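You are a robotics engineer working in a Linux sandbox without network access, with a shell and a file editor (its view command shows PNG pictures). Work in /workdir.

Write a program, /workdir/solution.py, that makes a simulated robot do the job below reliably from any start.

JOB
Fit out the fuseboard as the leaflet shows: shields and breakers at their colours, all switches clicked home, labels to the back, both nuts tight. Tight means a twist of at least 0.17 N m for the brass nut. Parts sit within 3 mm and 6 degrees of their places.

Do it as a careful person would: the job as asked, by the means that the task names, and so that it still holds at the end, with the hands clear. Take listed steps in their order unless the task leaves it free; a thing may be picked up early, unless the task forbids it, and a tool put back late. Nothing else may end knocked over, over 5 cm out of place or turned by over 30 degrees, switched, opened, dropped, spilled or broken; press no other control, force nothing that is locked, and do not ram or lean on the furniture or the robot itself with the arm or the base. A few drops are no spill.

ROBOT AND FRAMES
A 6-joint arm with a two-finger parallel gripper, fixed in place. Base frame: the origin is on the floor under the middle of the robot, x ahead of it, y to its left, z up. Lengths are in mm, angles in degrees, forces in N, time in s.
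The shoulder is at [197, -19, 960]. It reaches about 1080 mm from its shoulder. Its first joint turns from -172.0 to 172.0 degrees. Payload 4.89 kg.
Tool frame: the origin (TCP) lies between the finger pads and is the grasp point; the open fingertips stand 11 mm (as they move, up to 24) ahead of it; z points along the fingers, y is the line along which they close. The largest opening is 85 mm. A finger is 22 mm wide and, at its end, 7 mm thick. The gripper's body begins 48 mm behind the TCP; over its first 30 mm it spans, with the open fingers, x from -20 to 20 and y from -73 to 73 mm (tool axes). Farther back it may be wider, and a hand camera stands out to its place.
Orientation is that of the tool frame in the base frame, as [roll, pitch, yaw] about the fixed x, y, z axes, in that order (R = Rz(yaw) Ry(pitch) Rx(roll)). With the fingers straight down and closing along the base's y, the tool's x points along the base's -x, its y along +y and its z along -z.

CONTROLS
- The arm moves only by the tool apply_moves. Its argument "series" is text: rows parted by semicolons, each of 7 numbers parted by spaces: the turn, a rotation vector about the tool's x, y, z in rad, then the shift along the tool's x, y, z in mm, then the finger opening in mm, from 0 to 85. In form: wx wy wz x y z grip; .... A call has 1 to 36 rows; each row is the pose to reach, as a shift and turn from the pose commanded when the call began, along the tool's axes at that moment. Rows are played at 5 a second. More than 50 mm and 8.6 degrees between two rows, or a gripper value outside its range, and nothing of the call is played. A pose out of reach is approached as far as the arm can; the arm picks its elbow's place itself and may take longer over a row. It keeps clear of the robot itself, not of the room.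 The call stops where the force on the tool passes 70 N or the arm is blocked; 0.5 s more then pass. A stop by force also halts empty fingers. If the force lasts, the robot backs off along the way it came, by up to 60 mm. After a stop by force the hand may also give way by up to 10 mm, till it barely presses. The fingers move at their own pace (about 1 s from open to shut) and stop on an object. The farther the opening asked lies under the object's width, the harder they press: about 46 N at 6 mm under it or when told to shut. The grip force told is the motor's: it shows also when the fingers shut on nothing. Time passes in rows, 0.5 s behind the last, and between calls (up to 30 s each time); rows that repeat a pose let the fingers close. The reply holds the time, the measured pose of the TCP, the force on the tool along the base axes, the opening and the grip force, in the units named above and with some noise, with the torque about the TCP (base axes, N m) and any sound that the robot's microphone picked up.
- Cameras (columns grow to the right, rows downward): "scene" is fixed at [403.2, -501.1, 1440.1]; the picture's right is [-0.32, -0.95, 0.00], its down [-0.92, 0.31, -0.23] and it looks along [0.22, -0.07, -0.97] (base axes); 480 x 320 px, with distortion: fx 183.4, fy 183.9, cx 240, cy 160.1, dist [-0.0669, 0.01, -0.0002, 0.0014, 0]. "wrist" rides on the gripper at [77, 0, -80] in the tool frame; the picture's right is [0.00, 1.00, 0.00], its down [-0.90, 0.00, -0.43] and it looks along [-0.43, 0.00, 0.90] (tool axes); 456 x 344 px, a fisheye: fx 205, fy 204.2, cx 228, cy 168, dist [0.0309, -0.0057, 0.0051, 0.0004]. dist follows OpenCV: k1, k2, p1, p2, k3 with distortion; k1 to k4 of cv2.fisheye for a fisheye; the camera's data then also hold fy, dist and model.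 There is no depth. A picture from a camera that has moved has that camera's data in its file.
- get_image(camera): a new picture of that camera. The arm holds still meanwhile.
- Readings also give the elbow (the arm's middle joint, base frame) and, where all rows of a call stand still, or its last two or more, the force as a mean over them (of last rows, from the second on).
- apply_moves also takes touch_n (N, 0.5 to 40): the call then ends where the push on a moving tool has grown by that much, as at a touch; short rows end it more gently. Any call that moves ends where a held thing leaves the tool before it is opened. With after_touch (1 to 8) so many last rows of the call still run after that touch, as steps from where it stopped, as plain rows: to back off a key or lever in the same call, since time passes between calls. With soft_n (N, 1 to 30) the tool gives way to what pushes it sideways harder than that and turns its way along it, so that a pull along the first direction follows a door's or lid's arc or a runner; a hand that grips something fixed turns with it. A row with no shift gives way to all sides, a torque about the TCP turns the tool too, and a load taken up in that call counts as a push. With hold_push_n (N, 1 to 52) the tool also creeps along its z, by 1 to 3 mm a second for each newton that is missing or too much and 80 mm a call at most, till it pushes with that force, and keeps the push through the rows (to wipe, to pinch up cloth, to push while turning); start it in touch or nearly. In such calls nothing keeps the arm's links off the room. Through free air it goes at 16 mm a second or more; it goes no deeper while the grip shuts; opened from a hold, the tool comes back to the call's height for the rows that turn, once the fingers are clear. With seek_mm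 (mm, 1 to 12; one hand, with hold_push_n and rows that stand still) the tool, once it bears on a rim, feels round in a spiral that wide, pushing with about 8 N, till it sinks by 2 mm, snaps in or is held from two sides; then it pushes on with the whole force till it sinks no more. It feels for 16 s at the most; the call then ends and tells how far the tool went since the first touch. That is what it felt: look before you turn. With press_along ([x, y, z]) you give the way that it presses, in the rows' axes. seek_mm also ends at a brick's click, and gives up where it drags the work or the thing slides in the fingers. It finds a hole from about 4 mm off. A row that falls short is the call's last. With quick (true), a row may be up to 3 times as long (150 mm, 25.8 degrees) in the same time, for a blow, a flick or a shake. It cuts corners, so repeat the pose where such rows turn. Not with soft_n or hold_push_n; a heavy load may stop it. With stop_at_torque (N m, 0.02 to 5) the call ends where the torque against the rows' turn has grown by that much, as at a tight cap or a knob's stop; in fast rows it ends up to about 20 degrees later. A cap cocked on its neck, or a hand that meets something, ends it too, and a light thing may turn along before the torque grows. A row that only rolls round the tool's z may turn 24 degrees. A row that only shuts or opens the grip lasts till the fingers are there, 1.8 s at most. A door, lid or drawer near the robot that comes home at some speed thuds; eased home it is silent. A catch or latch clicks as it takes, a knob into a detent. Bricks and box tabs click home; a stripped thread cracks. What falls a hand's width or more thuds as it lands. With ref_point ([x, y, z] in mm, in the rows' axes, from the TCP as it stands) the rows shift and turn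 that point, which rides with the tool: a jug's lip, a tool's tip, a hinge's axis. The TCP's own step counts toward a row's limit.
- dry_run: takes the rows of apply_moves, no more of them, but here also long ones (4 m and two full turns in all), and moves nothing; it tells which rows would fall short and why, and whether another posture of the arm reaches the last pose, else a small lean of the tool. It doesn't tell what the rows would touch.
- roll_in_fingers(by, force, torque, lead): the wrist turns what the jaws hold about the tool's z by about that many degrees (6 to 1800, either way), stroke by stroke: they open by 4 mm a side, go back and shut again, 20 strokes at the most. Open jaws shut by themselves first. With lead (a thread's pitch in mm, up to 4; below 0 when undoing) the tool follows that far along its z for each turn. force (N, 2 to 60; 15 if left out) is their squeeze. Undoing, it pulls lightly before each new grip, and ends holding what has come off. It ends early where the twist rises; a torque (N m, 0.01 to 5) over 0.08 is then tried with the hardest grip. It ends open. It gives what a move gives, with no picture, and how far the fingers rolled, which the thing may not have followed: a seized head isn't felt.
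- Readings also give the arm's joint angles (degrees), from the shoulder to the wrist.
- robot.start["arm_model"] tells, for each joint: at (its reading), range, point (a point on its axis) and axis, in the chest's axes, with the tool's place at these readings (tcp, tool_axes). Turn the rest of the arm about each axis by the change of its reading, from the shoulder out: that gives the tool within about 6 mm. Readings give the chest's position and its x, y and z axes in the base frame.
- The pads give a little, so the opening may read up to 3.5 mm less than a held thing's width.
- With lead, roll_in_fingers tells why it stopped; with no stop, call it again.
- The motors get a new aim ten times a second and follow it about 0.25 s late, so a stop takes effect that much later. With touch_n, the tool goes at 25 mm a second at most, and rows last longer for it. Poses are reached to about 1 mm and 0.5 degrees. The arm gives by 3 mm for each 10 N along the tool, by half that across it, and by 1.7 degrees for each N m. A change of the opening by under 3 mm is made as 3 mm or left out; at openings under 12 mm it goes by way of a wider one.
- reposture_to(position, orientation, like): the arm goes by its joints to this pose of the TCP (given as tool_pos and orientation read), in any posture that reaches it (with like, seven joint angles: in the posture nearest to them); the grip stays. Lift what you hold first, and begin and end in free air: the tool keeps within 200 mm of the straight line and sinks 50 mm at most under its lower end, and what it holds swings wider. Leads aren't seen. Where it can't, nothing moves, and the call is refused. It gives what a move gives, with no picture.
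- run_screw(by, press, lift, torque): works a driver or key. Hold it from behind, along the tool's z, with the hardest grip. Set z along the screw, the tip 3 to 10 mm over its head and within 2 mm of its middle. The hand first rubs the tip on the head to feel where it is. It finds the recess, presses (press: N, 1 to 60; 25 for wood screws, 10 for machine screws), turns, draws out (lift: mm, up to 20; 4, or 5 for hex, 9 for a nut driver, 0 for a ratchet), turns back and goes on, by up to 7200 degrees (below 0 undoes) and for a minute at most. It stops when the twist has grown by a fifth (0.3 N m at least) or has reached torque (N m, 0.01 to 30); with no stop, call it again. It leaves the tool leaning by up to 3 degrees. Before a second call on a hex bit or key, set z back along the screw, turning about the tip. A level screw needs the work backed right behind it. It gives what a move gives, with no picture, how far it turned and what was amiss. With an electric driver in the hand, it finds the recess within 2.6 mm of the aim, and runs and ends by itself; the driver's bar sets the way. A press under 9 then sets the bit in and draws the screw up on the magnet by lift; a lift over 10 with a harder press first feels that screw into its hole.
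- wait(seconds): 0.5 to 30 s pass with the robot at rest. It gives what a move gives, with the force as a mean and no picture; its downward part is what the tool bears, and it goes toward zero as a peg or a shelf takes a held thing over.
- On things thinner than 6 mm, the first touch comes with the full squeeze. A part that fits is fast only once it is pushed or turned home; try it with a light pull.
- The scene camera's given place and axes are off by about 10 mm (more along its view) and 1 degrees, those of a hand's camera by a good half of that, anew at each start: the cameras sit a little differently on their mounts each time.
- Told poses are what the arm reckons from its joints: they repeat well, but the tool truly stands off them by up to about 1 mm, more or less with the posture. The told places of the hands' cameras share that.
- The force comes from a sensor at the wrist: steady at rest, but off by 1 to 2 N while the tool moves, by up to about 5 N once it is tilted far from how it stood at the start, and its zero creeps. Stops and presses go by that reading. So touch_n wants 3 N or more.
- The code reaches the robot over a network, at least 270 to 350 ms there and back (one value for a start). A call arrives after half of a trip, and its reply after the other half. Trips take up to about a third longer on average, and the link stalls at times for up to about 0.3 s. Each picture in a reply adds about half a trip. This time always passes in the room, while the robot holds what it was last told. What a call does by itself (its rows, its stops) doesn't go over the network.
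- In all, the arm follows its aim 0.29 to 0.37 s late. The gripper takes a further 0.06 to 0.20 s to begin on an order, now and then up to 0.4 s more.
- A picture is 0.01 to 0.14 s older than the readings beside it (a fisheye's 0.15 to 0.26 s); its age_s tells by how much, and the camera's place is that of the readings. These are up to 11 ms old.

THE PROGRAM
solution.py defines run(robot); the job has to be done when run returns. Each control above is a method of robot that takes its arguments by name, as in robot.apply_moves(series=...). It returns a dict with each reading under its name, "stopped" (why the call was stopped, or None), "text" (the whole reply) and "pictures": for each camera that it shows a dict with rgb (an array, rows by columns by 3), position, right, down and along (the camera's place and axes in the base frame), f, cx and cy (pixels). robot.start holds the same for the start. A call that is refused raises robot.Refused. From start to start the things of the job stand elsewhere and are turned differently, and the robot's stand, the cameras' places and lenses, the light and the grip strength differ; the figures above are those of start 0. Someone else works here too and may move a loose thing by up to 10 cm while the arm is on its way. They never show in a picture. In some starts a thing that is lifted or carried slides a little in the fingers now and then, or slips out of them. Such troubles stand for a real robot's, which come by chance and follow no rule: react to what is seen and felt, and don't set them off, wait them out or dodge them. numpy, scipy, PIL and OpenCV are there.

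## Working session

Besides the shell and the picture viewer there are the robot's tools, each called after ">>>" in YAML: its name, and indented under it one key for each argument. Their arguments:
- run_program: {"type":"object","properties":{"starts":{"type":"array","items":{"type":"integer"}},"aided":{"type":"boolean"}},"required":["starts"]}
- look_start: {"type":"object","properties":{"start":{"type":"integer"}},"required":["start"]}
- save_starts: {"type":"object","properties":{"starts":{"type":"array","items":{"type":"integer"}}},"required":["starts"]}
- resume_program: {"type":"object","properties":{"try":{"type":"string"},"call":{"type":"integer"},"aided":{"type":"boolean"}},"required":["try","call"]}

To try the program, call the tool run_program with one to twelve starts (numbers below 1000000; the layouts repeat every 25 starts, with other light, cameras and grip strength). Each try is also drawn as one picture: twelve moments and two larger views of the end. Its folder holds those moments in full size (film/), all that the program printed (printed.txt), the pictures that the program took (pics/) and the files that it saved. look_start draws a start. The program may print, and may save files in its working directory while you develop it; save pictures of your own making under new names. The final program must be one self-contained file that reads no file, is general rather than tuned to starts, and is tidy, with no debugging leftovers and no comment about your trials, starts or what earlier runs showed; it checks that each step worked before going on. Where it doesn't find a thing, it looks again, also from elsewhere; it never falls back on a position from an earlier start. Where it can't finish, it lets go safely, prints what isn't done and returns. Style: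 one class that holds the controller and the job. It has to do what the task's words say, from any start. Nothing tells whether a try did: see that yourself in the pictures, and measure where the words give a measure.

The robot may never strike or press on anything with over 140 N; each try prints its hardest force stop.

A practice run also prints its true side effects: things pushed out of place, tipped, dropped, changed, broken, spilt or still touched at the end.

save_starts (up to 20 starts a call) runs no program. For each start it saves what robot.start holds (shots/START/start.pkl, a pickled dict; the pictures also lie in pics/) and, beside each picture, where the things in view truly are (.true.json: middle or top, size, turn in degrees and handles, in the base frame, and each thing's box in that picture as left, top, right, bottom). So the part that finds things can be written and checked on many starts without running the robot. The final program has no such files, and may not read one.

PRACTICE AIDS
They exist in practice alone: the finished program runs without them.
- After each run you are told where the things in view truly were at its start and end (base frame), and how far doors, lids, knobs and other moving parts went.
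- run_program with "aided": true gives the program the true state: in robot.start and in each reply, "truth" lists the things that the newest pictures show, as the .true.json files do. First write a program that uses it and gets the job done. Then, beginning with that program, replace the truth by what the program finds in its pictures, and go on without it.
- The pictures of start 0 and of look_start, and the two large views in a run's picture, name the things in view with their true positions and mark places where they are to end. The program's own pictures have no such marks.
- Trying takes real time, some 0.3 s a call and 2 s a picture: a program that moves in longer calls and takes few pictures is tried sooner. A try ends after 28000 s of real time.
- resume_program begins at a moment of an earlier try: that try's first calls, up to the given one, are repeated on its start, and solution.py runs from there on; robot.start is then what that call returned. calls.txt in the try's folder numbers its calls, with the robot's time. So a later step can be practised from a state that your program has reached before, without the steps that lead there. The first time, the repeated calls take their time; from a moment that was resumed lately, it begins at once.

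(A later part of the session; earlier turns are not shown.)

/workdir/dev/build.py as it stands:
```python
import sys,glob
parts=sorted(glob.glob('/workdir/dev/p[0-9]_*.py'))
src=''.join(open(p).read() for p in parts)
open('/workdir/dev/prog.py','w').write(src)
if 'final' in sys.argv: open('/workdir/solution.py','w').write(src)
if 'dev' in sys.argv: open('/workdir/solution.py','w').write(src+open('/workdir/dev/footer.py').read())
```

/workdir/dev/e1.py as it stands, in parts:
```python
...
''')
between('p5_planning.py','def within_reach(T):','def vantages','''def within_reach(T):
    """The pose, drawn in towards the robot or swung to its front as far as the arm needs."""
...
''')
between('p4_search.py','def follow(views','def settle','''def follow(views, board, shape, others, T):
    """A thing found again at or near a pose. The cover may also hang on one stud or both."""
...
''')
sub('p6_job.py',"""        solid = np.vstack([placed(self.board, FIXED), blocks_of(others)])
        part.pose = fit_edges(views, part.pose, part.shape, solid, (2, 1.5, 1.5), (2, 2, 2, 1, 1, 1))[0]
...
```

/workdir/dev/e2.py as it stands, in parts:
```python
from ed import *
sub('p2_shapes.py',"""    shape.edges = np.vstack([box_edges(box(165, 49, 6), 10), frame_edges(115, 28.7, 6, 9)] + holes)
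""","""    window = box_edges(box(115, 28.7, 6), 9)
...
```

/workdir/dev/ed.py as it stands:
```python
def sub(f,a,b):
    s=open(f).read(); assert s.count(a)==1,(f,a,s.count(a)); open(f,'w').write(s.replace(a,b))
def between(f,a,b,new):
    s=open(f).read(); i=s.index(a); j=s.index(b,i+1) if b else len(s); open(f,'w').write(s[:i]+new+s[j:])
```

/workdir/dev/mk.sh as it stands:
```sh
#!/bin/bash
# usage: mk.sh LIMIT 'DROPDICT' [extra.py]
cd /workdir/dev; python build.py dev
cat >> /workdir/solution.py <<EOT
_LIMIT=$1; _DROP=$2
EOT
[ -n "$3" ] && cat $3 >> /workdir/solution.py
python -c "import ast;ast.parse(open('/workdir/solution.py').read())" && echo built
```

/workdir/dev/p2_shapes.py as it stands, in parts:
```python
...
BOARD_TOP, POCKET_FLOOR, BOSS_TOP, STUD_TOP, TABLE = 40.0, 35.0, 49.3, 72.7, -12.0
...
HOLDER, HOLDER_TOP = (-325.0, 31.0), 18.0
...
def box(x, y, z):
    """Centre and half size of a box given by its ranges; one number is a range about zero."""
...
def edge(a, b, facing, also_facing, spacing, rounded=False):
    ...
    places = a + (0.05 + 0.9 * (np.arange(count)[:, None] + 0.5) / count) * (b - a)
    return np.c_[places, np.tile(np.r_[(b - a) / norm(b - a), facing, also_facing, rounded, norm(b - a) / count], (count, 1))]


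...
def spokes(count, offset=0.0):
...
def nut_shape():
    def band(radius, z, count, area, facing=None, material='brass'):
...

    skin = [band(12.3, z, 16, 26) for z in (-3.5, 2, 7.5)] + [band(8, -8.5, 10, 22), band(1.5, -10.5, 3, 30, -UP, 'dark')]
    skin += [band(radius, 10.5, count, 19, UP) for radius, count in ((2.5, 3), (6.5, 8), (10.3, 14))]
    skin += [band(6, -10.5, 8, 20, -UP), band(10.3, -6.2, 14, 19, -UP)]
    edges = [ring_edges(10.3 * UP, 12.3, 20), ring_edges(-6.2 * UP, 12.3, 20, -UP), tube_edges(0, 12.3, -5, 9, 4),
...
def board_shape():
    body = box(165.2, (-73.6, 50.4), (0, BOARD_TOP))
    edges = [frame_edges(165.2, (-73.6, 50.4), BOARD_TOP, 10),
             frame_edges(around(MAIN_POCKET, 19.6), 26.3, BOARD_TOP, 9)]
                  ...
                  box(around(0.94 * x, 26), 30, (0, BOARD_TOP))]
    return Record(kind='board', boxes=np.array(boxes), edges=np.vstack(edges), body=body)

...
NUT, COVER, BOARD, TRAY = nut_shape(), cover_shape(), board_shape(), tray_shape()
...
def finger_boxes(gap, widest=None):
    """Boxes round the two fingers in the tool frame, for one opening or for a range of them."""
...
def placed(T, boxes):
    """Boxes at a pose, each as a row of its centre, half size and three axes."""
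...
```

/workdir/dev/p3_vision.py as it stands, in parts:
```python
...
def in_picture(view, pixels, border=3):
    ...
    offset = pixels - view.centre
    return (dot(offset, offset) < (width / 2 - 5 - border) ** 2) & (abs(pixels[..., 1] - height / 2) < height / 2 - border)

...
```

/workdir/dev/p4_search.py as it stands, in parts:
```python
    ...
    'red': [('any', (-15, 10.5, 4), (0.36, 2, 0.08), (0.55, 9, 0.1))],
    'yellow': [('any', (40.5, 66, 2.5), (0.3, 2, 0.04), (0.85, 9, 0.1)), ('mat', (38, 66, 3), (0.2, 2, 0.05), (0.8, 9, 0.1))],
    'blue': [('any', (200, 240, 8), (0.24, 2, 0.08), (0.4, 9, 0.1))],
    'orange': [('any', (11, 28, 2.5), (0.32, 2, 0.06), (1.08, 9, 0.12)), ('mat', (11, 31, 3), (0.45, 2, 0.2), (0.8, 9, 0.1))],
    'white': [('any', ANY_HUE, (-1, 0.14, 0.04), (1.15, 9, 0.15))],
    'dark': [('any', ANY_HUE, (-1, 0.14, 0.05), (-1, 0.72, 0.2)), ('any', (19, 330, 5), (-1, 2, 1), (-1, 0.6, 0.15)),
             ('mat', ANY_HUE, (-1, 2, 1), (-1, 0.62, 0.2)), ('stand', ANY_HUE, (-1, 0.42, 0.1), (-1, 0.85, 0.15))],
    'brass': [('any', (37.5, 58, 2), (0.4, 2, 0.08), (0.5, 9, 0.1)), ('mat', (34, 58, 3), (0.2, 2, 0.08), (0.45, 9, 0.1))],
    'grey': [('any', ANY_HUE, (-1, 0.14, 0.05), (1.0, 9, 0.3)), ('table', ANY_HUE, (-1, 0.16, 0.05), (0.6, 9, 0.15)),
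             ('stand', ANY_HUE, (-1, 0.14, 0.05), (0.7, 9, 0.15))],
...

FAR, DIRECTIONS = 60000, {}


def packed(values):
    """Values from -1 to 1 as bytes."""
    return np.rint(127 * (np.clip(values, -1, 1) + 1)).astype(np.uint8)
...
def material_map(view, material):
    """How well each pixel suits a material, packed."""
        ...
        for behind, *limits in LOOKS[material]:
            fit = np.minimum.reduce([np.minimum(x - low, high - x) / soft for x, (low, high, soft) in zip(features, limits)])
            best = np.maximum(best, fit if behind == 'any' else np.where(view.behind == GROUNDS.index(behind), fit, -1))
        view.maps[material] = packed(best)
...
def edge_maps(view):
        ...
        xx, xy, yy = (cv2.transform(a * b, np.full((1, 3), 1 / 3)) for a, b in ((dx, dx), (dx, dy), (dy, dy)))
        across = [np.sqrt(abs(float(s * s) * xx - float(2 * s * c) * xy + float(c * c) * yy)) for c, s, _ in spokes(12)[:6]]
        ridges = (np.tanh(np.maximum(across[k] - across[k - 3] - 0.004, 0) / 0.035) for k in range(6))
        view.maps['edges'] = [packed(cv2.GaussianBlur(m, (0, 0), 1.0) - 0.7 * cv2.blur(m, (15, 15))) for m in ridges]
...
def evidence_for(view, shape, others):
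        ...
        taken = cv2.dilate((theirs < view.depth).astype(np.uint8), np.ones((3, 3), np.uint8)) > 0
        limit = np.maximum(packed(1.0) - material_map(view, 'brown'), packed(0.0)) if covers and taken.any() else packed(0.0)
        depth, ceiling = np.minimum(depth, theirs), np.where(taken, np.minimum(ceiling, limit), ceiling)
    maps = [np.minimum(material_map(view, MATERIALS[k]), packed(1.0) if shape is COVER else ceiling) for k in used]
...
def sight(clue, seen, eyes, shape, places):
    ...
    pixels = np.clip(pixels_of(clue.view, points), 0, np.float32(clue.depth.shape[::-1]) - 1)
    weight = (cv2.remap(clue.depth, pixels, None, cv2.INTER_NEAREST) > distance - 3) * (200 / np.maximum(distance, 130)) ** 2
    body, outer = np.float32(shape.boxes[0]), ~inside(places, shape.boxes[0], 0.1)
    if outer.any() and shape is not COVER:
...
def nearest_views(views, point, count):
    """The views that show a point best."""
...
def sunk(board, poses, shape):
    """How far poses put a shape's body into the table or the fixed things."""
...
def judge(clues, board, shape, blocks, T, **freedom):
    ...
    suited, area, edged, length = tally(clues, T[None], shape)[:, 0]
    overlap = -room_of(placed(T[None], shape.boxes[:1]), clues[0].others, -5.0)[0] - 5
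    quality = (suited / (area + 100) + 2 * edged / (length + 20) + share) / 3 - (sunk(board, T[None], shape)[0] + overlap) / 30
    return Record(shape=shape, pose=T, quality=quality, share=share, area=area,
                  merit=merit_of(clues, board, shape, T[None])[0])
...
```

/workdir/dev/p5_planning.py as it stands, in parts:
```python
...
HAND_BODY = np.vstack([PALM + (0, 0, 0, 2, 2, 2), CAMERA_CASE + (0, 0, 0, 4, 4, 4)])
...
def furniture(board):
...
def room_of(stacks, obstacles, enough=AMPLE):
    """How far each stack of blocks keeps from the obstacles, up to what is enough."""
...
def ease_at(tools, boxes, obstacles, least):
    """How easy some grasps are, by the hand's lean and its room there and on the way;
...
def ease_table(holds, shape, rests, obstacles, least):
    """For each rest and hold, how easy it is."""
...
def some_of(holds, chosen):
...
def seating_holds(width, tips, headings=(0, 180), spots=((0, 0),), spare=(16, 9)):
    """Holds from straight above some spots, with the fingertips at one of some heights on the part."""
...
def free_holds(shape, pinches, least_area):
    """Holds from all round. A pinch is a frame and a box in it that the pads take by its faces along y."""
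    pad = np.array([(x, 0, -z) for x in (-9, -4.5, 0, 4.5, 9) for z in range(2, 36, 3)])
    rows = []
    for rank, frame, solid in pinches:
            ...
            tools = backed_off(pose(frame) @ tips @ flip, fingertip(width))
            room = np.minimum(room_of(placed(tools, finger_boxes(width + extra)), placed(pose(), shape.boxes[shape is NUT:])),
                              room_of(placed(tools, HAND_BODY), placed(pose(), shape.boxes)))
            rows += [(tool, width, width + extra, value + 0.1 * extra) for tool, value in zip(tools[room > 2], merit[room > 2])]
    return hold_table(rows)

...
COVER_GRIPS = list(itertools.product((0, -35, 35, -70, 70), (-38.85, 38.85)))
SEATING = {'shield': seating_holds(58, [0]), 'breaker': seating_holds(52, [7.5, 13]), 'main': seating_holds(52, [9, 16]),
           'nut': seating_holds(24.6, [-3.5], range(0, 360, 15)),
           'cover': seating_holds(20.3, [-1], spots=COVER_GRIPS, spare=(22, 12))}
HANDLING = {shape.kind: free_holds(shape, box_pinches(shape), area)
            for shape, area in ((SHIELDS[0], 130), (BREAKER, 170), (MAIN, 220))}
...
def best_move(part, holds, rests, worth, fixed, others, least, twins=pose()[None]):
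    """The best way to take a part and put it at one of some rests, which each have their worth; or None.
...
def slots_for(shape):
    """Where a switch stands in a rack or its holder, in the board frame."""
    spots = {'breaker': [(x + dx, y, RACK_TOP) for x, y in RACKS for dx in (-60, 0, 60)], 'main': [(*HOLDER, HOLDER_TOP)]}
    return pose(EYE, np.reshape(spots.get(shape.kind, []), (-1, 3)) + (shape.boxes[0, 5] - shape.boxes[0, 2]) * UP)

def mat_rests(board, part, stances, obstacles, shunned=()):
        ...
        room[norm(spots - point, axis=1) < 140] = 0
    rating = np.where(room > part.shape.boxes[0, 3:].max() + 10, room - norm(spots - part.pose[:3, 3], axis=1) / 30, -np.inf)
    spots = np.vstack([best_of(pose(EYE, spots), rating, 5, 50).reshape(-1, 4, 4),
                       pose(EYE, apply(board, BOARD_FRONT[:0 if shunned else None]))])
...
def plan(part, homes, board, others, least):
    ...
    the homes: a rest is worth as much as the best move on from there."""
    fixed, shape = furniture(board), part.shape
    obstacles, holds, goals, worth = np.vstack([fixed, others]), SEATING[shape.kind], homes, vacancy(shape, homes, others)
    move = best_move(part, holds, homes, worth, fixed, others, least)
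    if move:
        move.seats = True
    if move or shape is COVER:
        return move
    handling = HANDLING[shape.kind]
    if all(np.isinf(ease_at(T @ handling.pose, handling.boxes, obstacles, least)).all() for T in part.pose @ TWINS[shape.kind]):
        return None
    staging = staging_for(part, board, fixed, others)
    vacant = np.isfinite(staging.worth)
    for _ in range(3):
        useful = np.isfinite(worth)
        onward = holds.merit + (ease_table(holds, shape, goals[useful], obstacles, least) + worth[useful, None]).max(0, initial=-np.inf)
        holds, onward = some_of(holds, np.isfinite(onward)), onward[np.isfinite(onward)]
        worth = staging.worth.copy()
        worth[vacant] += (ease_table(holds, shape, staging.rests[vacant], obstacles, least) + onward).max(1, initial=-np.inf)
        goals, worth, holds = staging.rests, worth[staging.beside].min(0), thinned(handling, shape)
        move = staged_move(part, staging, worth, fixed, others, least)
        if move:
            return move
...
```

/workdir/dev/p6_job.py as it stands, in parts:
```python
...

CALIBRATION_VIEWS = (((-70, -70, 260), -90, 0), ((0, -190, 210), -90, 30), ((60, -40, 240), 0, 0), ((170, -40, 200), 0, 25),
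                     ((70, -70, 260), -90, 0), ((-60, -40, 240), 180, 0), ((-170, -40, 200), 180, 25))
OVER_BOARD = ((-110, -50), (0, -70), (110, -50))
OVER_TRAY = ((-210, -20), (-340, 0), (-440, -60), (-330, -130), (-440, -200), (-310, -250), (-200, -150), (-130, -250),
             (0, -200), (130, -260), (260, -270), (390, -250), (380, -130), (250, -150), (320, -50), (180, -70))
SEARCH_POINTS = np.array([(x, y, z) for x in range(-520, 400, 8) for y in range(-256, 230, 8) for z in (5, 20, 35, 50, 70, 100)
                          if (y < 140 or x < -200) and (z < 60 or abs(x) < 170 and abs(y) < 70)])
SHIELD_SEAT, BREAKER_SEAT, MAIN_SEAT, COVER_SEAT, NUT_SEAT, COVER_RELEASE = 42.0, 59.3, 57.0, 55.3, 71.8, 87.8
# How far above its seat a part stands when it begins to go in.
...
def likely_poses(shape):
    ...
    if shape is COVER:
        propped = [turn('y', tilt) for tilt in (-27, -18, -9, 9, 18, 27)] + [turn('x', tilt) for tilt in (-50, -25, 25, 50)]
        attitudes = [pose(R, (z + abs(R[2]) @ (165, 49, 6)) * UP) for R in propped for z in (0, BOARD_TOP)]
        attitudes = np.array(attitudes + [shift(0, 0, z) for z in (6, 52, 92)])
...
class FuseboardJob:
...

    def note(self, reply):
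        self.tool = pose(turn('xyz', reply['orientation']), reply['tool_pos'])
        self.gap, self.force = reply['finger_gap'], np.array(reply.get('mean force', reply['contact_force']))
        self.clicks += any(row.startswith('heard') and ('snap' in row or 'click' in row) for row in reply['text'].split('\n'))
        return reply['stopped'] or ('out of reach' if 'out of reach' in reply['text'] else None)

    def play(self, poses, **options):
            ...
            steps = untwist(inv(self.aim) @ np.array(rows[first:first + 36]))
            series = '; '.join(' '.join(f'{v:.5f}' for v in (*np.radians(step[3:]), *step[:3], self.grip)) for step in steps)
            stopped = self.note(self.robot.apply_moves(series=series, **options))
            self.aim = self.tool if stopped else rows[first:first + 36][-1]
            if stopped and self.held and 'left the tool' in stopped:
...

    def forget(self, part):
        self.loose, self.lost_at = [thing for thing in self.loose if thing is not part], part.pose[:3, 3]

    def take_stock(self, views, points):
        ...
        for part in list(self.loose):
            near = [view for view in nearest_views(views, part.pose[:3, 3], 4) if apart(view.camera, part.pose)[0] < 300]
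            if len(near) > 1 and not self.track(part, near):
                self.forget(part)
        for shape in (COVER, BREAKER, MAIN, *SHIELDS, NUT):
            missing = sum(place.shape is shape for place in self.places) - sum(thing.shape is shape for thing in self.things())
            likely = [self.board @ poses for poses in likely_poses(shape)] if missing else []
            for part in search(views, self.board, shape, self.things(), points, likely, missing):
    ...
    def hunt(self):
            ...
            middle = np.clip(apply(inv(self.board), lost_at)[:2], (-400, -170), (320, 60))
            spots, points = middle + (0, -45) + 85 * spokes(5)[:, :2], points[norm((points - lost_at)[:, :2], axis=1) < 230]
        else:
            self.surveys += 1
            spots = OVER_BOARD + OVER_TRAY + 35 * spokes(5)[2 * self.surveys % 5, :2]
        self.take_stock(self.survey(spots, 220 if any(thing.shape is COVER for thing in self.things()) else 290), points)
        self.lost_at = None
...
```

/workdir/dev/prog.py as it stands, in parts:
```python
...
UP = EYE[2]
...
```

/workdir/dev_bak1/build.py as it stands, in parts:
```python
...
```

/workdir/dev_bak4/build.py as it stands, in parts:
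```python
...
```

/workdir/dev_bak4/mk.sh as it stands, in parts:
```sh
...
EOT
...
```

```bash
cd /workdir/dev && cat > t_tmp.py <<'EOF'
from ed import *
f='p2_shapes.py'
sub(f,'''    return np.c_[places, np.tile(np.r_[(b - a) / norm(b - a), facing, also_facing, rounded, norm(b - a) / count], (count, 1))]''',
'''    rest = np.r_[(b - a) / norm(b - a), facing, also_facing, rounded, norm(b - a) / count]
    return np.c_[places, np.tile(rest, (count, 1))]''')
sub(f,'''    skin = [band(12.3, z, 16, 26) for z in (-3.5, 2, 7.5)] + [band(8, -8.5, 10, 22), band(1.5, -10.5, 3, 30, -UP, 'dark')]
''','''    skin = [band(12.3, z, 16, 26) for z in (-3.5, 2, 7.5)]
    skin += [band(8, -8.5, 10, 22), band(1.5, -10.5, 3, 30, -UP, 'dark')]
''')
sub(f,'''    body = box(165.2, (-73.6, 50.4), (0, BOARD_TOP))
''','')
sub(f,', edges=np.vstack(edges), body=body)',', edges=np.vstack(edges))')
f='p3_vision.py'
sub(f,'''    return (dot(offset, offset) < (width / 2 - 5 - border) ** 2) & (abs(pixels[..., 1] - height / 2) < height / 2 - border)''',
'''    in_circle = dot(offset, offset) < (width / 2 - 5 - border) ** 2
    return in_circle & (abs(pixels[..., 1] - height / 2) < height / 2 - border)''')
f='p4_search.py'
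sub(f,"(0.85, 9, 0.1)), ('mat', (38, 66, 3)","(0.85, 9, 0.1)),\n               ('mat', (38, 66, 3)")
sub(f,"(1.08, 9, 0.12)), ('mat', (11, 31, 3)","(1.08, 9, 0.12)),\n               ('mat', (11, 31, 3)")
sub(f,"(0.5, 9, 0.1)), ('mat', (34, 58, 3)","(0.5, 9, 0.1)),\n              ('mat', (34, 58, 3)")
sub(f,'''}


FAR, DIRECTIONS = 60000, {}
''','''}
FAR = 60000
DIRECTIONS = {}  # For each lens, the direction through each pixel.
''')
sub(f,'''            fit = np.minimum.reduce([np.minimum(x - low, high - x) / soft for x, (low, high, soft) in zip(features, limits)])''',
'''            fit = np.minimum.reduce([np.minimum(x - low, high - x) / soft
                                     for x, (low, high, soft) in zip(features, limits)])''')
sub(f,'''float(c * c) * yy)) for c, s, _ in spokes(12)[:6]]''','''float(c * c) * yy))
                  for c, s, _ in spokes(12)[:6]]''')
sub(f,'''        limit = np.maximum(packed(1.0) - material_map(view, 'brown'), packed(0.0)) if covers and taken.any() else packed(0.0)
''','''        limit = packed(0.0)
        if covers and taken.any():
            limit = np.maximum(packed(1.0) - material_map(view, 'brown'), limit)
''')
sub(f,'''    weight = (cv2.remap(clue.depth, pixels, None, cv2.INTER_NEAREST) > distance - 3) * (200 / np.maximum(distance, 130)) ** 2
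''','''    shown = cv2.remap(clue.depth, pixels, None, cv2.INTER_NEAREST) > distance - 3
    weight = shown * (200 / np.maximum(distance, 130)) ** 2
''')
sub(f,'''    overlap = -room_of(placed(T[None], shape.boxes[:1]), clues[0].others, -5.0)[0] - 5
    quality = (suited / (area + 100) + 2 * edged / (length + 20) + share) / 3 - (sunk(board, T[None], shape)[0] + overlap) / 30
''','''    overlap = sunk(board, T[None], shape)[0] - room_of(placed(T[None], shape.boxes[:1]), clues[0].others, -5.0)[0] - 5
    quality = (suited / (area + 100) + 2 * edged / (length + 20) + share) / 3 - overlap / 30
''')
f='p5_planning.py'
sub(f,'''            room = np.minimum(room_of(placed(tools, finger_boxes(width + extra)), placed(pose(), shape.boxes[shape is NUT:])),
                              room_of(placed(tools, HAND_BODY), placed(pose(), shape.boxes)))
            rows += [(tool, width, width + extra, value + 0.1 * extra) for tool, value in zip(tools[room > 2], merit[room > 2])]
''','''            free = np.minimum(room_of(placed(tools, finger_boxes(width + extra)), own[1:] if shape is NUT else own),
                              room_of(placed(tools, HAND_BODY), own)) > 2
            rows += [(tool, width, width + extra, value + 0.1 * extra) for tool, value in zip(tools[free], merit[free])]
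''')
sub(f,'''for z in range(2, 36, 3)])
    rows = []''','''for z in range(2, 36, 3)])
    own, rows = placed(pose(), shape.boxes), []''')
sub(f,'''SEATING = {'shield': seating_holds(58, [0]), 'breaker': seating_holds(52, [7.5, 13]), 'main': seating_holds(52, [9, 16]),
           'nut':''','''SEATING = {'shield': seating_holds(58, [0]), 'breaker': seating_holds(52, [7.5, 13]),
           'main': seating_holds(52, [9, 16]), 'nut':''')
sub(f,''', 40)


TWINS =''',''', 40)
TWINS =''')
sub(f,'''for dx in (-60, 0, 60)], 'main': [(*HOLDER, HOLDER_TOP)]}''','''for dx in (-60, 0, 60)],
             'main': [(*HOLDER, HOLDER_TOP)]}''')
sub(f,'''    rating = np.where(room > part.shape.boxes[0, 3:].max() + 10, room - norm(spots - part.pose[:3, 3], axis=1) / 30, -np.inf)
''','''    rating = room - norm(spots - part.pose[:3, 3], axis=1) / 30
    rating[room <= part.shape.boxes[0, 3:].max() + 10] = -np.inf
''')
between(f,'''    fixed, shape = furniture(board), part.shape
    obstacles, holds, goals''','''        goals, worth, holds = staging.rests''','''    fixed, shape = furniture(board), part.shape
    holds, goals, worth = SEATING[shape.kind], homes, vacancy(shape, homes, others)
    move = best_move(part, holds, goals, worth, fixed, others, least)
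    if move:
        move.seats = True
    if move or shape is COVER:
        return move
    handling, obstacles = HANDLING[shape.kind], np.vstack([fixed, others])
    grasps = part.pose @ TWINS[shape.kind][:, None] @ handling.pose
    if all(np.isinf(ease_at(tools, handling.boxes, obstacles, least)).all() for tools in grasps):
        return None
    staging = staging_for(part, board, fixed, others)
    vacant = np.isfinite(staging.worth)
    for _ in range(3):
        useful = np.isfinite(worth)
        putting = ease_table(holds, shape, goals[useful], obstacles, least) + worth[useful, None]
        onward = holds.merit + putting.max(0, initial=-np.inf)
        holds, onward = some_of(holds, np.isfinite(onward)), onward[np.isfinite(onward)]
        taking, worth = ease_table(holds, shape, staging.rests[vacant], obstacles, least) + onward, staging.worth.copy()
        worth[vacant] += taking.max(1, initial=-np.inf)
''')
f='p6_job.py'
between(f,'CALIBRATION_VIEWS =','OVER_BOARD','''CALIBRATION_VIEWS = (((-70, -70, 260), -90, 0), ((0, -190, 210), -90, 30), ((60, -40, 240), 0, 0),
                     ((170, -40, 200), 0, 25), ((70, -70, 260), -90, 0), ((-60, -40, 240), 180, 0),
                     ((-170, -40, 200), 180, 25))
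''')
sub(f,'''for y in range(-256, 230, 8) for z in (5, 20, 35, 50, 70, 100)
''','''for y in range(-256, 230, 8)
                          for z in (5, 20, 35, 50, 70, 100)
''')
sub(f,'''9, 18, 27)] + [turn('x', tilt) for tilt in (-50, -25, 25, 50)]''','''9, 18, 27)]
        propped += [turn('x', tilt) for tilt in (-50, -25, 25, 50)]''')
sub(f,'''        self.clicks += any(row.startswith('heard') and ('snap' in row or 'click' in row) for row in reply['text'].split('\\n'))
''','''        sounds = ' '.join(row for row in reply['text'].split('\\n') if row.startswith('heard'))
        self.clicks += 'snap' in sounds or 'click' in sounds
''')
sub(f,'''    def note(self, reply):
''','''    def note(self, reply):
        """Take in a reply's readings. Tells why the robot stopped short, if it did."""
''')
sub(f,'''            series = '; '.join(' '.join(f'{v:.5f}' for v in (*np.radians(step[3:]), *step[:3], self.grip)) for step in steps)
''','''            series = '; '.join(' '.join(f'{v:.5f}' for v in (*np.radians(step[3:]), *step[:3], self.grip))
                               for step in steps)
''')
sub(f,'''            near = [view for view in nearest_views(views, part.pose[:3, 3], 4) if apart(view.camera, part.pose)[0] < 300]
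''','''            near = [view for view in nearest_views(views, part.pose[:3, 3], 4)
                    if apart(view.camera, part.pose)[0] < 300]
''')
sub(f,'''            missing = sum(place.shape is shape for place in self.places) - sum(thing.shape is shape for thing in self.things())
''','''            missing = self.missing(shape)
''')
sub(f,'''    def forget(self, part):
''','''    def missing(self, shape):
        return sum(place.shape is shape for place in self.places) - sum(thing.shape is shape for thing in self.things())

    def forget(self, part):
''')
sub(f,'''            spots, points = middle + (0, -45) + 85 * spokes(5)[:, :2], points[norm((points - lost_at)[:, :2], axis=1) < 230]
''','''            spots = middle + (0, -45) + 85 * spokes(5)[:, :2]
            points = points[norm((points - lost_at)[:, :2], axis=1) < 230]
''')
sub(f,"220 if any(thing.shape is COVER for thing in self.things()) else 290), points)","290 if self.missing(COVER) else 220), points)")
EOF
python t_tmp.py; python build.py; python t_lint.py; cat all.sh; (timeout 560 bash all.sh t_plan2.py > /tmp/pl.txt 2>&1; tail -30 /tmp/pl.txt | cut -c1-220)
```

```text
unused method __init__
unused run
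1656 126 parts = sorted((part for part in self.loose if part.shape is place.shape), key=lambda part: apart(home, part.pose)[0])
export OMP_NUM_THREADS=1 OPENBLAS_NUM_THREADS=1; cd /workdir/dev; python build.py; (python $1 'range(0,25,2)' $2 > /tmp/o1 2>&1 &  python $1 'range(1,25,2)' $2 > /tmp/o2 2>&1; wait); sort -s -n -k1,1 /tmp/o1 /tmp/o2
0 7.9s
1 8.3s
2 0.6s
3 2.5s
4 3.0s
5 2.3s
6 2.6s orange breaker:?
7 1.1s
8 1.3s
9 2.7s red breaker:(BLOCKER b52 0/0)(43 30/30)(52 45/45)
10 2.4s
11 1.8s
12 2.6s
13 2.1s
14 2.7s
15 1.0s
16 2.0s
17 2.7s
18 3.1s orange shield:(BLOCKER m52 24/45)
19 1.7s
20 1.2s
21 1.7s
22 1.7s
23 2.5s
24 3.3s
```

```bash
cd /workdir/dev && cat > t_tmp.py <<'EOF'
from ed import *
sub('p6_job.py','''        parts = sorted((part for part in self.loose if part.shape is place.shape), key=lambda part: apart(home, part.pose)[0])
''','''        parts = [part for part in self.loose if part.shape is place.shape]
        parts.sort(key=lambda part: apart(home, part.pose)[0])
''')
EOF
python t_tmp.py; python build.py; cat t_plan2.py; python short.py 017_start6 | grep "orange br"; grep -A3 "advance orange br" ../runs/017_start6/log.txt | head -8 | cut -c1-150
```

```text
from dv import *
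import sys,os
class R: start=dict(orientation=[180,0,180],tool_pos=[0,0,0],finger_gap=85,contact_force=[0,0,0],text='',stopped=None)
rng=np.random.default_rng(1)
for s in eval(sys.argv[1]):
    B,c=CAL[s]; j=FuseboardJob(R); j.board=B; fn='../data/g%d.pkl'%s
    if not os.path.exists(fn):
        B,V,tr=load(s); g=None; views=[]
        for n,v in V.items():
            if n.startswith('sur') or n in('cal0','cal4'): prepare(v,B,g); g=v.grey; views.append(v)
        j.take_stock(views,apply(B,SEARCH_POINTS))
        pickle.dump([(p.shape.kind,p.shape.material,p.pose,p.label) for p in j.loose],open(fn,'wb'))
    j.loose=[Record(shape=shape_for(k,m),pose=T,label=l,failed=[],doubted=None,fast=False,grooved=False,moves=0) for k,m,T,l in pickle.load(open(fn,'rb'))]
    t0=time.time(); o=[]
    for pl in j.places:
        txt=''
        for _ in range(7):
            p=j.part_for(pl)
            if p is None: txt+='?'; break
            m=j.next_move(p,pl)
            if not m: txt+='X'; break
            if m.seats:
                pl.part=p; p.pose=j.home_near(m.rest,pl); j.loose=[q for q in j.loose if q is not p]; break
            txt+='(%s%d %d/%d)'%('' if m.part is p else 'BLOCKER '+m.part.shape.kind[0],m.width,lean(-(m.part.pose@m.hold)[:3,2]),lean(-(m.rest@m.hold)[:3,2]))
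            m.part.pose=m.rest if m.slotted else pose(turn('z',rng.normal(0,4))@m.rest[:3,:3],m.rest[:3,3]+rng.normal(0,1,3)*(2,2,.7))
        else: txt+='LOOP'
        if txt.count('(')>2 or any(k in txt for k in ('X','?','BLOCKER','LOOP')): o.append(pl.name+':'+txt)
    print(s,'%.1fs'%(time.time()-t0),*o,flush=True)
829 orange breaker: [br294,-108 w52 10/0>22,0,59 t10/11] OK
 829 == advance orange breaker call 338
 837     follow breaker v[106, 107] q0.75 a7222 (293.7 -108.5 36.4|-3 13 152) moved 1.6/3.3 ERR(-0 -0 1 t10/11)
 837   pick breaker (293.7 -108.5 36.4|-3 13 152) w52/68 lean 10/0 -> (22.0 0.0 59.3|0 -0 -0)
 841     follow breaker v[108] q0.90 a3213 (291.5 -109.4 32.4|-3 16 152) moved 4.7/2.2 ERR(-3 -1 -3 t12/11)
--
 880 == advance orange breaker call 359
 886     follow breaker v[110, 111] q0.52 a6947 (20.9 0.8 59.7|-0 2 -2) moved 1.5/2.8 ERR(-2 -0 0 t2/0)
 886    DONE orange breaker [1.4 0.4 2.8] [0. 0. 0. 0. 1. 0.]
```

```bash
cd /workdir/dev && ./mk.sh 3600 "{'shield':0.12,'breaker':0.15,'main':0.3,'cover':0.5,'nut':0.4}"
```

```text
built
```

>>> run_program:
  starts: [51,28,31,32,35,42,27,34]
  aided: true

```text
start 51: the program ran to its end; ended at 1813 s after 676 calls; force stops 0; side effects: none; picture: runs/030_start51/film.png
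truly, at the start (base frame, mm): green shield middle [594.0, -172.0, 753.0], turned -141.0 degrees; red shield middle [477.0, -314.0, 758.0], turned 31.0 degrees; yellow shield middle [466.0, -193.0, 758.0], turned -135.0 degrees; blue shield middle [510.0, -93.0, 756.0], turned -158.0 degrees; orange shield middle [531.0, -233.0, 758.0], turned -173.0 degrees; white shield middle [423.0, -235.0, 758.0], turned -135.0 degrees; cover frame middle [270.0, -400.0, 757.0], turned -135.0 degrees; green-labelled breaker middle [164.0, -699.0, 787.0], turned -135.0 degrees; red-labelled breaker middle [78.0, -515.0, 763.0], turned -19.0 degrees; yellow-labelled breaker middle [122.0, -741.0, 787.0], turned -135.0 degrees; blue-labelled breaker middle [14.0, -574.0, 763.0], turned -60.0 degrees; orange-labelled breaker middle [80.0, -614.0, 787.0], turned -135.0 degrees; white-labelled breaker middle [207.0, -657.0, 787.0], turned -135.0 degrees; main switch block middle [701.0, -278.0, 767.0], turned 45.0 degrees; brass nut middle [552.0, -374.0, 761.0], turned 31.0 degrees; brass nut middle [645.0, -419.0, 752.0], turned 40.0 degrees
truly, at the end (base frame, mm): cover frame middle [383.0, -515.0, 806.0], turned -135.0 degrees; green-labelled breaker middle [453.0, -445.0, 811.0], turned -135.0 degrees; red-labelled breaker middle [432.0, -467.0, 811.0], turned -135.0 degrees; yellow-labelled breaker middle [411.0, -488.0, 811.0], turned -136.0 degrees; blue-labelled breaker middle [390.0, -509.0, 811.0], turned -136.0 degrees; orange-labelled breaker middle [368.0, -530.0, 811.0], turned -135.0 degrees; white-labelled breaker middle [347.0, -552.0, 811.0], turned -134.0 degrees; main switch block middle [318.0, -581.0, 808.0], turned -135.0 degrees; brass nut middle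 [488.0, -410.0, 823.0], turned -13.0 degrees; brass nut middle [279.0, -619.0, 823.0], turned -66.0 degrees; spare fuseboard middle [375.0, -506.0, 787.0], turned -135.0 degrees; grey work board middle [333.0, -463.0, 758.0], turned -135.0 degrees; leaflet middle [546.0, -676.0, 874.0], turned -134.0 degrees
The fuseboard is fitted out.
robot 1813 s, real 2317 s, cpu 74 s, 476 calls, 201 pics

start 28: the program ran to its end; ended at 1699 s after 625 calls; force stops 0; side effects: none; picture: runs/030_start28/film.png
truly, at the start (base frame, mm): green shield middle [666.0, -295.0, 758.0], turned 166.0 degrees; red shield middle [561.0, -373.0, 758.0], turned -135.0 degrees; yellow shield middle [558.0, -279.0, 758.0], turned 104.0 degrees; blue shield middle [545.0, -194.0, 758.0], turned 34.0 degrees; orange shield middle [604.0, -330.0, 758.0], turned -135.0 degrees; white shield middle [487.0, -248.0, 758.0], turned 123.0 degrees; cover frame middle [341.0, -471.0, 757.0], turned -135.0 degrees; green-labelled breaker middle [235.0, -770.0, 787.0], turned -135.0 degrees; red-labelled breaker middle [216.0, -651.0, 787.0], turned -77.0 degrees; yellow-labelled breaker middle [180.0, -817.0, 787.0], turned 126.0 degrees; blue-labelled breaker middle [46.0, -698.0, 763.0], turned -82.0 degrees; orange-labelled breaker middle [95.0, -616.0, 763.0], turned 147.0 degrees; white-labelled breaker middle [278.0, -727.0, 787.0], turned -135.0 degrees; main switch block middle [754.0, -333.0, 768.0], turned 45.0 degrees; brass nut middle [632.0, -415.0, 761.0], turned -135.0 degrees; brass nut middle [692.0, -430.0, 761.0], turned -99.0 degrees
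truly, at the end (base frame, mm): cover frame middle [454.0, -584.0, 806.0], turned -135.0 degrees; green-labelled breaker middle [524.0, -516.0, 811.0], turned -135.0 degrees; red-labelled breaker middle [502.0, -537.0, 811.0], turned -135.0 degrees; yellow-labelled breaker middle [481.0, -558.0, 811.0], turned -135.0 degrees; blue-labelled breaker middle [460.0, -579.0, 811.0], turned -136.0 degrees; orange-labelled breaker middle [439.0, -600.0, 811.0], turned -136.0 degrees; white-labelled breaker middle [417.0, -622.0, 811.0], turned -135.0 degrees; main switch block middle [388.0, -651.0, 808.0], turned -135.0 degrees; brass nut middle [559.0, -480.0, 823.0], turned -148.0 degrees; brass nut middle [349.0, -689.0, 823.0], turned -135.0 degrees; spare fuseboard middle [446.0, -576.0, 787.0], turned -135.0 degrees; grey work board middle [404.0, -534.0, 758.0], turned -135.0 degrees; leaflet middle [601.0, -752.0, 873.0], turned -134.0 degrees
The fuseboard is fitted out.
robot 1698 s, real 2252 s, cpu 59 s, 435 calls, 191 pics

start 31: the program ran to its end; ended at 741 s after 354 calls; force stops 0; side effects: none; picture: runs/030_start31/film.png
truly, at the start (base frame, mm): green shield middle [540.0, -323.0, 758.0], turned -135.0 degrees; red shield middle [455.0, -408.0, 758.0], turned -135.0 degrees; yellow shield middle [421.0, -283.0, 758.0], turned -136.0 degrees; blue shield middle [478.0, -204.0, 757.0], turned -66.0 degrees; orange shield middle [498.0, -366.0, 758.0], turned -135.0 degrees; white shield middle [375.0, -341.0, 758.0], turned -97.0 degrees; cover frame middle [234.0, -506.0, 757.0], turned -135.0 degrees; green-labelled breaker middle [129.0, -805.0, 787.0], turned -135.0 degrees; red-labelled breaker middle [41.0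, -619.0, 763.0], turned -25.0 degrees; yellow-labelled breaker middle [87.0, -847.0, 787.0], turned -135.0 degrees; blue-labelled breaker middle [-40.0, -681.0, 763.0], turned 150.0 degrees; orange-labelled breaker middle [64.0, -750.0, 787.0], turned 20.0 degrees; white-labelled breaker middle [172.0, -763.0, 787.0], turned -135.0 degrees; main switch block middle [676.0, -425.0, 770.0], turned -4.0 degrees; brass nut middle [591.0, -491.0, 761.0], turned 108.0 degrees; brass nut middle [655.0, -480.0, 752.0], turned 51.0 degrees
truly, at the end (base frame, mm): green shield middle [417.0, -551.0, 793.0], turned -135.0 degrees; red shield middle [396.0, -572.0, 793.0], turned -135.0 degrees; yellow shield middle [375.0, -593.0, 793.0], turned -135.0 degrees; blue shield middle [354.0, -614.0, 793.0], turned -135.0 degrees; orange shield middle [333.0, -635.0, 793.0], turned -135.0 degrees; white shield middle [312.0, -657.0, 793.0], turned -135.0 degrees; cover frame middle [234.0, -506.0, 757.0], turned -135.0 degrees; green-labelled breaker middle [344.0, -616.0, 812.0], turned -3.0 degrees; red-labelled breaker middle [41.0, -619.0, 763.0], turned -31.0 degrees; yellow-labelled breaker middle [87.0, -847.0, 787.0], turned -135.0 degrees; blue-labelled breaker middle [-40.0, -681.0, 763.0], turned 162.0 degrees; orange-labelled breaker middle [64.0, -750.0, 787.0], turned 18.0 degrees; white-labelled breaker middle [172.0, -763.0, 787.0], turned -135.0 degrees; main switch block middle [676.0, -425.0, 770.0], turned -4.0 degrees; brass nut middle [591.0, -491.0, 761.0], turned 108.0 degrees; brass nut middle [655.0, -480.0, 752.0], turned 51.0 degrees
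Not done: green breaker, red breaker, yellow breaker, blue breaker, orange breaker, white breaker, main switch, cover frame, left nut, right nut
robot 741 s, real 755 s, cpu 88 s, 207 calls, 148 pics

start 32: the program ran to its end; ended at 1814 s after 760 calls; force stops 0; side effects: none; picture: runs/030_start32/film.png
truly, at the start (base frame, mm): green shield middle [593.0, -381.0, 754.0], turned -169.0 degrees; red shield middle [422.0, -462.0, 758.0], turned -139.0 degrees; yellow shield middle [424.0, -380.0, 758.0], turned -136.0 degrees; blue shield middle [461.0, -283.0, 758.0], turned 129.0 degrees; orange shield middle [498.0, -437.0, 758.0], turned -135.0 degrees; white shield middle [368.0, -399.0, 758.0], turned 64.0 degrees; cover frame middle [235.0, -577.0, 757.0], turned -135.0 degrees; green-labelled breaker middle [129.0, -876.0, 787.0], turned -135.0 degrees; red-labelled breaker middle [87.0, -748.0, 787.0], turned -135.0 degrees; yellow-labelled breaker middle [87.0, -918.0, 787.0], turned -135.0 degrees; blue-labelled breaker middle [2.0, -833.0, 787.0], turned -135.0 degrees; orange-labelled breaker middle [-3.0, -744.0, 763.0], turned -51.0 degrees; white-labelled breaker middle [172.0, -833.0, 787.0], turned -135.0 degrees; main switch block middle [600.0, -482.0, 791.0], turned -135.0 degrees; brass nut middle [496.0, -551.0, 761.0], turned -163.0 degrees; brass nut middle [579.0, -546.0, 761.0], turned -142.0 degrees
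truly, at the end (base frame, mm): cover frame middle [348.0, -692.0, 806.0], turned -135.0 degrees; green-labelled breaker middle [417.0, -622.0, 811.0], turned -136.0 degrees; red-labelled breaker middle [396.0, -643.0, 811.0], turned -135.0 degrees; yellow-labelled breaker middle [375.0, -664.0, 811.0], turned -135.0 degrees; blue-labelled breaker middle [354.0, -686.0, 811.0], turned -135.0 degrees; orange-labelled breaker middle [333.0, -707.0, 811.0], turned -135.0 degrees; white-labelled breaker middle [311.0, -728.0, 811.0], turned -135.0 degrees; main switch block middle [283.0, -757.0, 808.0], turned -135.0 degrees; brass nut middle [284.0, -769.0, 847.0], turned -162.0 degrees; spare fuseboard middle [340.0, -683.0, 787.0], turned -135.0 degrees; grey work board middle [298.0, -640.0, 758.0], turned -135.0 degrees; leaflet middle [527.0, -820.0, 873.0], turned -136.0 degrees
Not done: right nut
robot 1813 s, real 2192 s, cpu 131 s, 502 calls, 259 pics

start 35: the program ran to its end; ended at 1667 s after 621 calls; force stops 0; side effects: none; picture: runs/030_start35/film.png
truly, at the start (base frame, mm): green shield middle [646.0, -217.0, 758.0], turned -135.0 degrees; red shield middle [561.0, -302.0, 758.0], turned -135.0 degrees; yellow shield middle [531.0, -175.0, 758.0], turned -115.0 degrees; blue shield middle [604.0, -150.0, 758.0], turned 130.0 degrees; orange shield middle [604.0, -260.0, 758.0], turned -135.0 degrees; white shield middle [460.0, -201.0, 758.0], turned -107.0 degrees; cover frame middle [341.0, -400.0, 757.0], turned -135.0 degrees; green-labelled breaker middle [235.0, -699.0, 787.0], turned -135.0 degrees; red-labelled breaker middle [230.0, -623.0, 763.0], turned -34.0 degrees; yellow-labelled breaker middle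 [193.0, -741.0, 787.0], turned -135.0 degrees; blue-labelled breaker middle [49.0, -623.0, 763.0], turned -148.0 degrees; orange-labelled breaker middle [150.0, -614.0, 787.0], turned -135.0 degrees; white-labelled breaker middle [278.0, -656.0, 787.0], turned -135.0 degrees; main switch block middle [783.0, -354.0, 767.0], turned -45.0 degrees; brass nut middle [651.0, -341.0, 761.0], turned 75.0 degrees; brass nut middle [711.0, -389.0, 761.0], turned -40.0 degrees
truly, at the end (base frame, mm): cover frame middle [454.0, -513.0, 806.0], turned -135.0 degrees; green-labelled breaker middle [523.0, -444.0, 811.0], turned -135.0 degrees; red-labelled breaker middle [502.0, -465.0, 811.0], turned -136.0 degrees; yellow-labelled breaker middle [481.0, -487.0, 811.0], turned -135.0 degrees; blue-labelled breaker middle [460.0, -508.0, 811.0], turned -135.0 degrees; orange-labelled breaker middle [439.0, -529.0, 811.0], turned -135.0 degrees; white-labelled breaker middle [417.0, -550.0, 811.0], turned -135.0 degrees; main switch block middle [388.0, -579.0, 808.0], turned -135.0 degrees; brass nut middle [559.0, -409.0, 823.0], turned 49.0 degrees; brass nut middle [350.0, -618.0, 823.0], turned -100.0 degrees; spare fuseboard middle [446.0, -505.0, 787.0], turned -135.0 degrees; grey work board middle [404.0, -463.0, 758.0], turned -135.0 degrees; leaflet middle [620.0, -657.0, 873.0], turned -133.0 degrees
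The fuseboard is fitted out.
robot 1667 s, real 2148 s, cpu 69 s, 434 calls, 188 pics

start 42: the program ran to its end; ended at 2187 s after 835 calls; force stops 0; side effects: none; picture: runs/030_start42/film.png
truly, at the start (base frame, mm): green shield middle [729.0, -236.0, 755.0], turned 82.0 degrees; red shield middle [596.0, -338.0, 758.0], turned -135.0 degrees; yellow shield middle [572.0, -228.0, 758.0], turned -135.0 degrees; blue shield middle [590.0, -136.0, 758.0], turned 108.0 degrees; orange shield middle [683.0, -286.0, 758.0], turned -155.0 degrees; white shield middle [529.0, -270.0, 758.0], turned -135.0 degrees; cover frame middle [376.0, -435.0, 757.0], turned -135.0 degrees; green-labelled breaker middle [270.0, -734.0, 787.0], turned -135.0 degrees; red-labelled breaker middle [266.0, -555.0, 775.0], turned 49.0 degrees; yellow-labelled breaker middle [228.0, -777.0, 787.0], turned -135.0 degrees; blue-labelled breaker middle [187.0, -730.0, 763.0], turned -43.0 degrees; orange-labelled breaker middle [138.0, -615.0, 763.0], turned -60.0 degrees; white-labelled breaker middle [313.0, -692.0, 787.0], turned -135.0 degrees; main switch block middle [773.0, -397.0, 771.0], turned -45.0 degrees; brass nut middle [672.0, -344.0, 761.0], turned 132.0 degrees; brass nut middle [680.0, -492.0, 761.0], turned -37.0 degrees
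truly, at the end (base frame, mm): cover frame middle [490.0, -549.0, 806.0], turned 45.0 degrees; green-labelled breaker middle [560.0, -481.0, 811.0], turned -135.0 degrees; red-labelled breaker middle [538.0, -502.0, 811.0], turned -135.0 degrees; yellow-labelled breaker middle [517.0, -523.0, 811.0], turned -135.0 degrees; blue-labelled breaker middle [496.0, -544.0, 811.0], turned -135.0 degrees; orange-labelled breaker middle [475.0, -566.0, 811.0], turned -135.0 degrees; white-labelled breaker middle [454.0, -587.0, 811.0], turned -134.0 degrees; main switch block middle [425.0, -616.0, 808.0], turned -136.0 degrees; brass nut middle [595.0, -445.0, 823.0], turned 104.0 degrees; brass nut middle [386.0, -655.0, 823.0], turned 138.0 degrees; spare fuseboard middle [482.0, -542.0, 787.0], turned -135.0 degrees; grey work board middle [439.0, -499.0, 758.0], turned -135.0 degrees; leaflet middle [652.0, -712.0, 874.0], turned -134.0 degrees
The fuseboard is fitted out.
robot 2187 s, real 2723 s, cpu 103 s, 581 calls, 255 pics

start 27: the program ran to its end; ended at 1666 s after 604 calls; force stops 0; side effects: none; picture: runs/030_start27/film.png
truly, at the start (base frame, mm): green shield middle [646.0, -319.0, 758.0], turned -156.0 degrees; red shield middle [526.0, -408.0, 758.0], turned -135.0 degrees; yellow shield middle [467.0, -269.0, 758.0], turned 116.0 degrees; blue shield middle [549.0, -249.0, 758.0], turned 11.0 degrees; orange shield middle [568.0, -366.0, 758.0], turned -135.0 degrees; white shield middle [410.0, -320.0, 758.0], turned -124.0 degrees; cover frame middle [305.0, -506.0, 757.0], turned -135.0 degrees; green-labelled breaker middle [200.0, -805.0, 787.0], turned -135.0 degrees; red-labelled breaker middle [201.0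, -705.0, 786.0], turned -109.0 degrees; yellow-labelled breaker middle [157.0, -847.0, 787.0], turned -135.0 degrees; blue-labelled breaker middle [73.0, -763.0, 787.0], turned -135.0 degrees; orange-labelled breaker middle [32.0, -684.0, 763.0], turned -7.0 degrees; white-labelled breaker middle [242.0, -763.0, 787.0], turned -135.0 degrees; main switch block middle [701.0, -474.0, 770.0], turned -46.0 degrees; brass nut middle [627.0, -440.0, 761.0], turned -21.0 degrees; brass nut middle [600.0, -498.0, 761.0], turned -165.0 degrees
truly, at the end (base frame, mm): cover frame middle [418.0, -621.0, 806.0], turned -135.0 degrees; green-labelled breaker middle [489.0, -551.0, 811.0], turned -135.0 degrees; red-labelled breaker middle [467.0, -572.0, 811.0], turned -135.0 degrees; yellow-labelled breaker middle [446.0, -594.0, 811.0], turned -135.0 degrees; blue-labelled breaker middle [425.0, -615.0, 811.0], turned -135.0 degrees; orange-labelled breaker middle [404.0, -636.0, 811.0], turned -135.0 degrees; white-labelled breaker middle [382.0, -657.0, 811.0], turned -135.0 degrees; main switch block middle [353.0, -686.0, 808.0], turned -135.0 degrees; brass nut middle [314.0, -725.0, 823.0], turned -79.0 degrees; brass nut middle [524.0, -516.0, 823.0], turned -180.0 degrees; spare fuseboard middle [411.0, -612.0, 787.0], turned -135.0 degrees; grey work board middle [369.0, -569.0, 758.0], turned -135.0 degrees; leaflet middle [545.0, -799.0, 873.0], turned -134.0 degrees
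The fuseboard is fitted out.
robot 1666 s, real 2088 s, cpu 61 s, 415 calls, 190 pics

start 34: the program ran to its end; ended at 909 s after 445 calls; force stops 0; side effects: none; picture: runs/030_start34/film.png
truly, at the start (base frame, mm): green shield middle [541.0, -258.0, 753.0], turned -145.0 degrees; red shield middle [384.0, -337.0, 758.0], turned -38.0 degrees; yellow shield middle [395.0, -263.0, 758.0], turned -135.0 degrees; blue shield middle [431.0, -177.0, 758.0], turned -1.0 degrees; orange shield middle [471.0, -298.0, 758.0], turned 16.0 degrees; white shield middle [326.0, -299.0, 758.0], turned -107.0 degrees; cover frame middle [199.0, -471.0, 757.0], turned -135.0 degrees; green-labelled breaker middle [94.0, -770.0, 787.0], turned -135.0 degrees; red-labelled breaker middle [-18.0, -618.0, 763.0], turned -88.0 degrees; yellow-labelled breaker middle [51.0, -812.0, 787.0], turned -135.0 degrees; blue-labelled breaker middle [-33.0, -727.0, 787.0], turned -135.0 degrees; orange-labelled breaker middle [9.0, -685.0, 787.0], turned -135.0 degrees; white-labelled breaker middle [136.0, -727.0, 787.0], turned -135.0 degrees; main switch block middle [617.0, -403.0, 772.0], turned -45.0 degrees; brass nut middle [499.0, -385.0, 761.0], turned 160.0 degrees; brass nut middle [486.0, -466.0, 761.0], turned -105.0 degrees
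truly, at the end (base frame, mm): green shield middle [382.0, -515.0, 793.0], turned -135.0 degrees; red shield middle [361.0, -536.0, 793.0], turned -135.0 degrees; yellow shield middle [340.0, -557.0, 793.0], turned 45.0 degrees; blue shield middle [319.0, -579.0, 793.0], turned 45.0 degrees; orange shield middle [297.0, -600.0, 793.0], turned 45.0 degrees; white shield middle [276.0, -621.0, 793.0], turned -135.0 degrees; cover frame middle [199.0, -471.0, 757.0], turned -135.0 degrees; green-labelled breaker middle [334.0, -556.0, 812.0], turned -155.0 degrees; red-labelled breaker middle [-18.0, -618.0, 763.0], turned -80.0 degrees; yellow-labelled breaker middle [51.0, -812.0, 787.0], turned -135.0 degrees; blue-labelled breaker middle [-33.0, -727.0, 787.0], turned -135.0 degrees; orange-labelled breaker middle [9.0, -685.0, 787.0], turned -135.0 degrees; white-labelled breaker middle [136.0, -727.0, 787.0], turned -135.0 degrees; main switch block middle [617.0, -403.0, 772.0], turned -45.0 degrees; brass nut middle [499.0, -385.0, 761.0], turned 160.0 degrees; brass nut middle [486.0, -466.0, 761.0], turned -105.0 degrees
Not done: green breaker, red breaker, yellow breaker, blue breaker, orange breaker, white breaker, main switch, cover frame, left nut, right nut
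robot 909 s, real 900 s, cpu 93 s, 271 calls, 175 pics
```

```bash
cd /workdir/dev; for r in 31 34 32; do n=$(grep -n "slipped" ../runs/030_start$r/log.txt | tail -1 | cut -d: -f1); tail -n +$((n-1)) ../runs/030_start$r/log.txt | grep -v "follow " | cut -c1-130 | head -12; grep -m1 -n "" /dev/null; tail -n +$n ../runs/030_start$r/log.txt | grep -m1 "follow " | cut -c1-80; done; cat t_hunt.py
```

```text
 409 ## INJECT breaker (-98.4 -0.2 106.9|0 -0 0)
 409 !! TROUBLE a breaker slipped out of the fingers
 413 == hunt True
 431     search breaker want 1: 
 431 == hunt False
 501     search breaker want 1: 
 501 == hunt False
 576     search breaker want 1: 
 576 == hunt False
 652     search breaker want 1: 
 652 == hunt False
 727     search breaker want 1: 
 431     follow cover v[72, 71] q0.97 a16993 (0.1 -160.8 4.8|3 -0 0) moved 0.6/3
 583 ## INJECT breaker (-98.1 -0.3 106.9|0 0 -0)
 583 !! TROUBLE a breaker slipped out of the fingers
 586 == hunt True
 604     search breaker want 1: 
 604 == hunt False
 672     search breaker want 1: 
 672 == hunt False
 746     search breaker want 1: 
 746 == hunt False
 820     search breaker want 1: 
 820 == hunt False
 894     search breaker want 1: 
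 604     follow cover v[99, 98] q0.97 a14841 (0.1 -160.2 5.1|3 0 0) moved 0.4/1.
1458 ## INJECT nut (148.1 -0.4 107.1|-0 -0 -150)
1458 !! TROUBLE a nut slipped out of the fingers
1462 == hunt True
1480     search nut want 1: 
1480 == hunt False
1556     search nut want 1: 
1556 == hunt False
1638     search nut want 1: 
1638 == hunt False
1717     search nut want 1: 
1717 == hunt False
1796     search nut want 1: 
from dv import *
import sys,re
np.set_printoptions(precision=0,suppress=True)
cases=pickle.load(open('../data/hunts.pkl','rb'))
def truths(vs,shape,others):
    key={'main':'main','breaker':'breaker','nut':'brass nut','cover':'cover frame'}.get(shape.kind) or shape.material+' shield'
    return [t for v in vs for t in v.truth or [] if key in t['name'] and all(o.shape is not shape or norm(o.pose[:3,3]-t['centre'])>12 for o in others)]
def setup(i):
    run,ns,miss=cases[i]; vs=[lv(run,n) for n in ns]; B=vs[0].board; pts=apply(B,SEARCH_POINTS)
    if len(vs)==5:
        c=np.mean([v.told[:3,3] for v in vs],0)+B[:3,:3]@(0,45,0); pts=pts[norm((pts-c)[:,:2],axis=1)<NEARBY]
    return vs,B,pts,shape_for(*miss[0]),vs[0].parts
NEARBY=230
if __name__=='__main__':
  par=list(eval(sys.argv[1]))[0]; sel=[i for i,c in enumerate(cases) if re.search(sys.argv[2],c[2][0][0]+str(len(c[1])))]
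  for i in sel[par::2]:
    vs,B,pts,shape,others=setup(i); t0=time.time()
    r=search(vs,B,shape,others,pts,[B@p for p in likely_poses(shape)],1); tr=truths(vs,shape,others)
    t=min(tr,key=lambda t:norm(r[0].pose[:3,3]-t['centre']) if r else 0) if tr else None
    print(i,cases[i][0],cases[i][1][0],len(vs),shape.kind,'%.0fs'%(time.time()-t0),t and (apply(inv(B),t['centre']),t.get('tilt')),
          'MISS' if not r else 'q%.2f e%.0f t%.0f'%(r[0].quality,norm(r[0].pose[:3,3]-t['centre']) if t else -1,lean(r[0].pose[:3,2])),flush=True)
```

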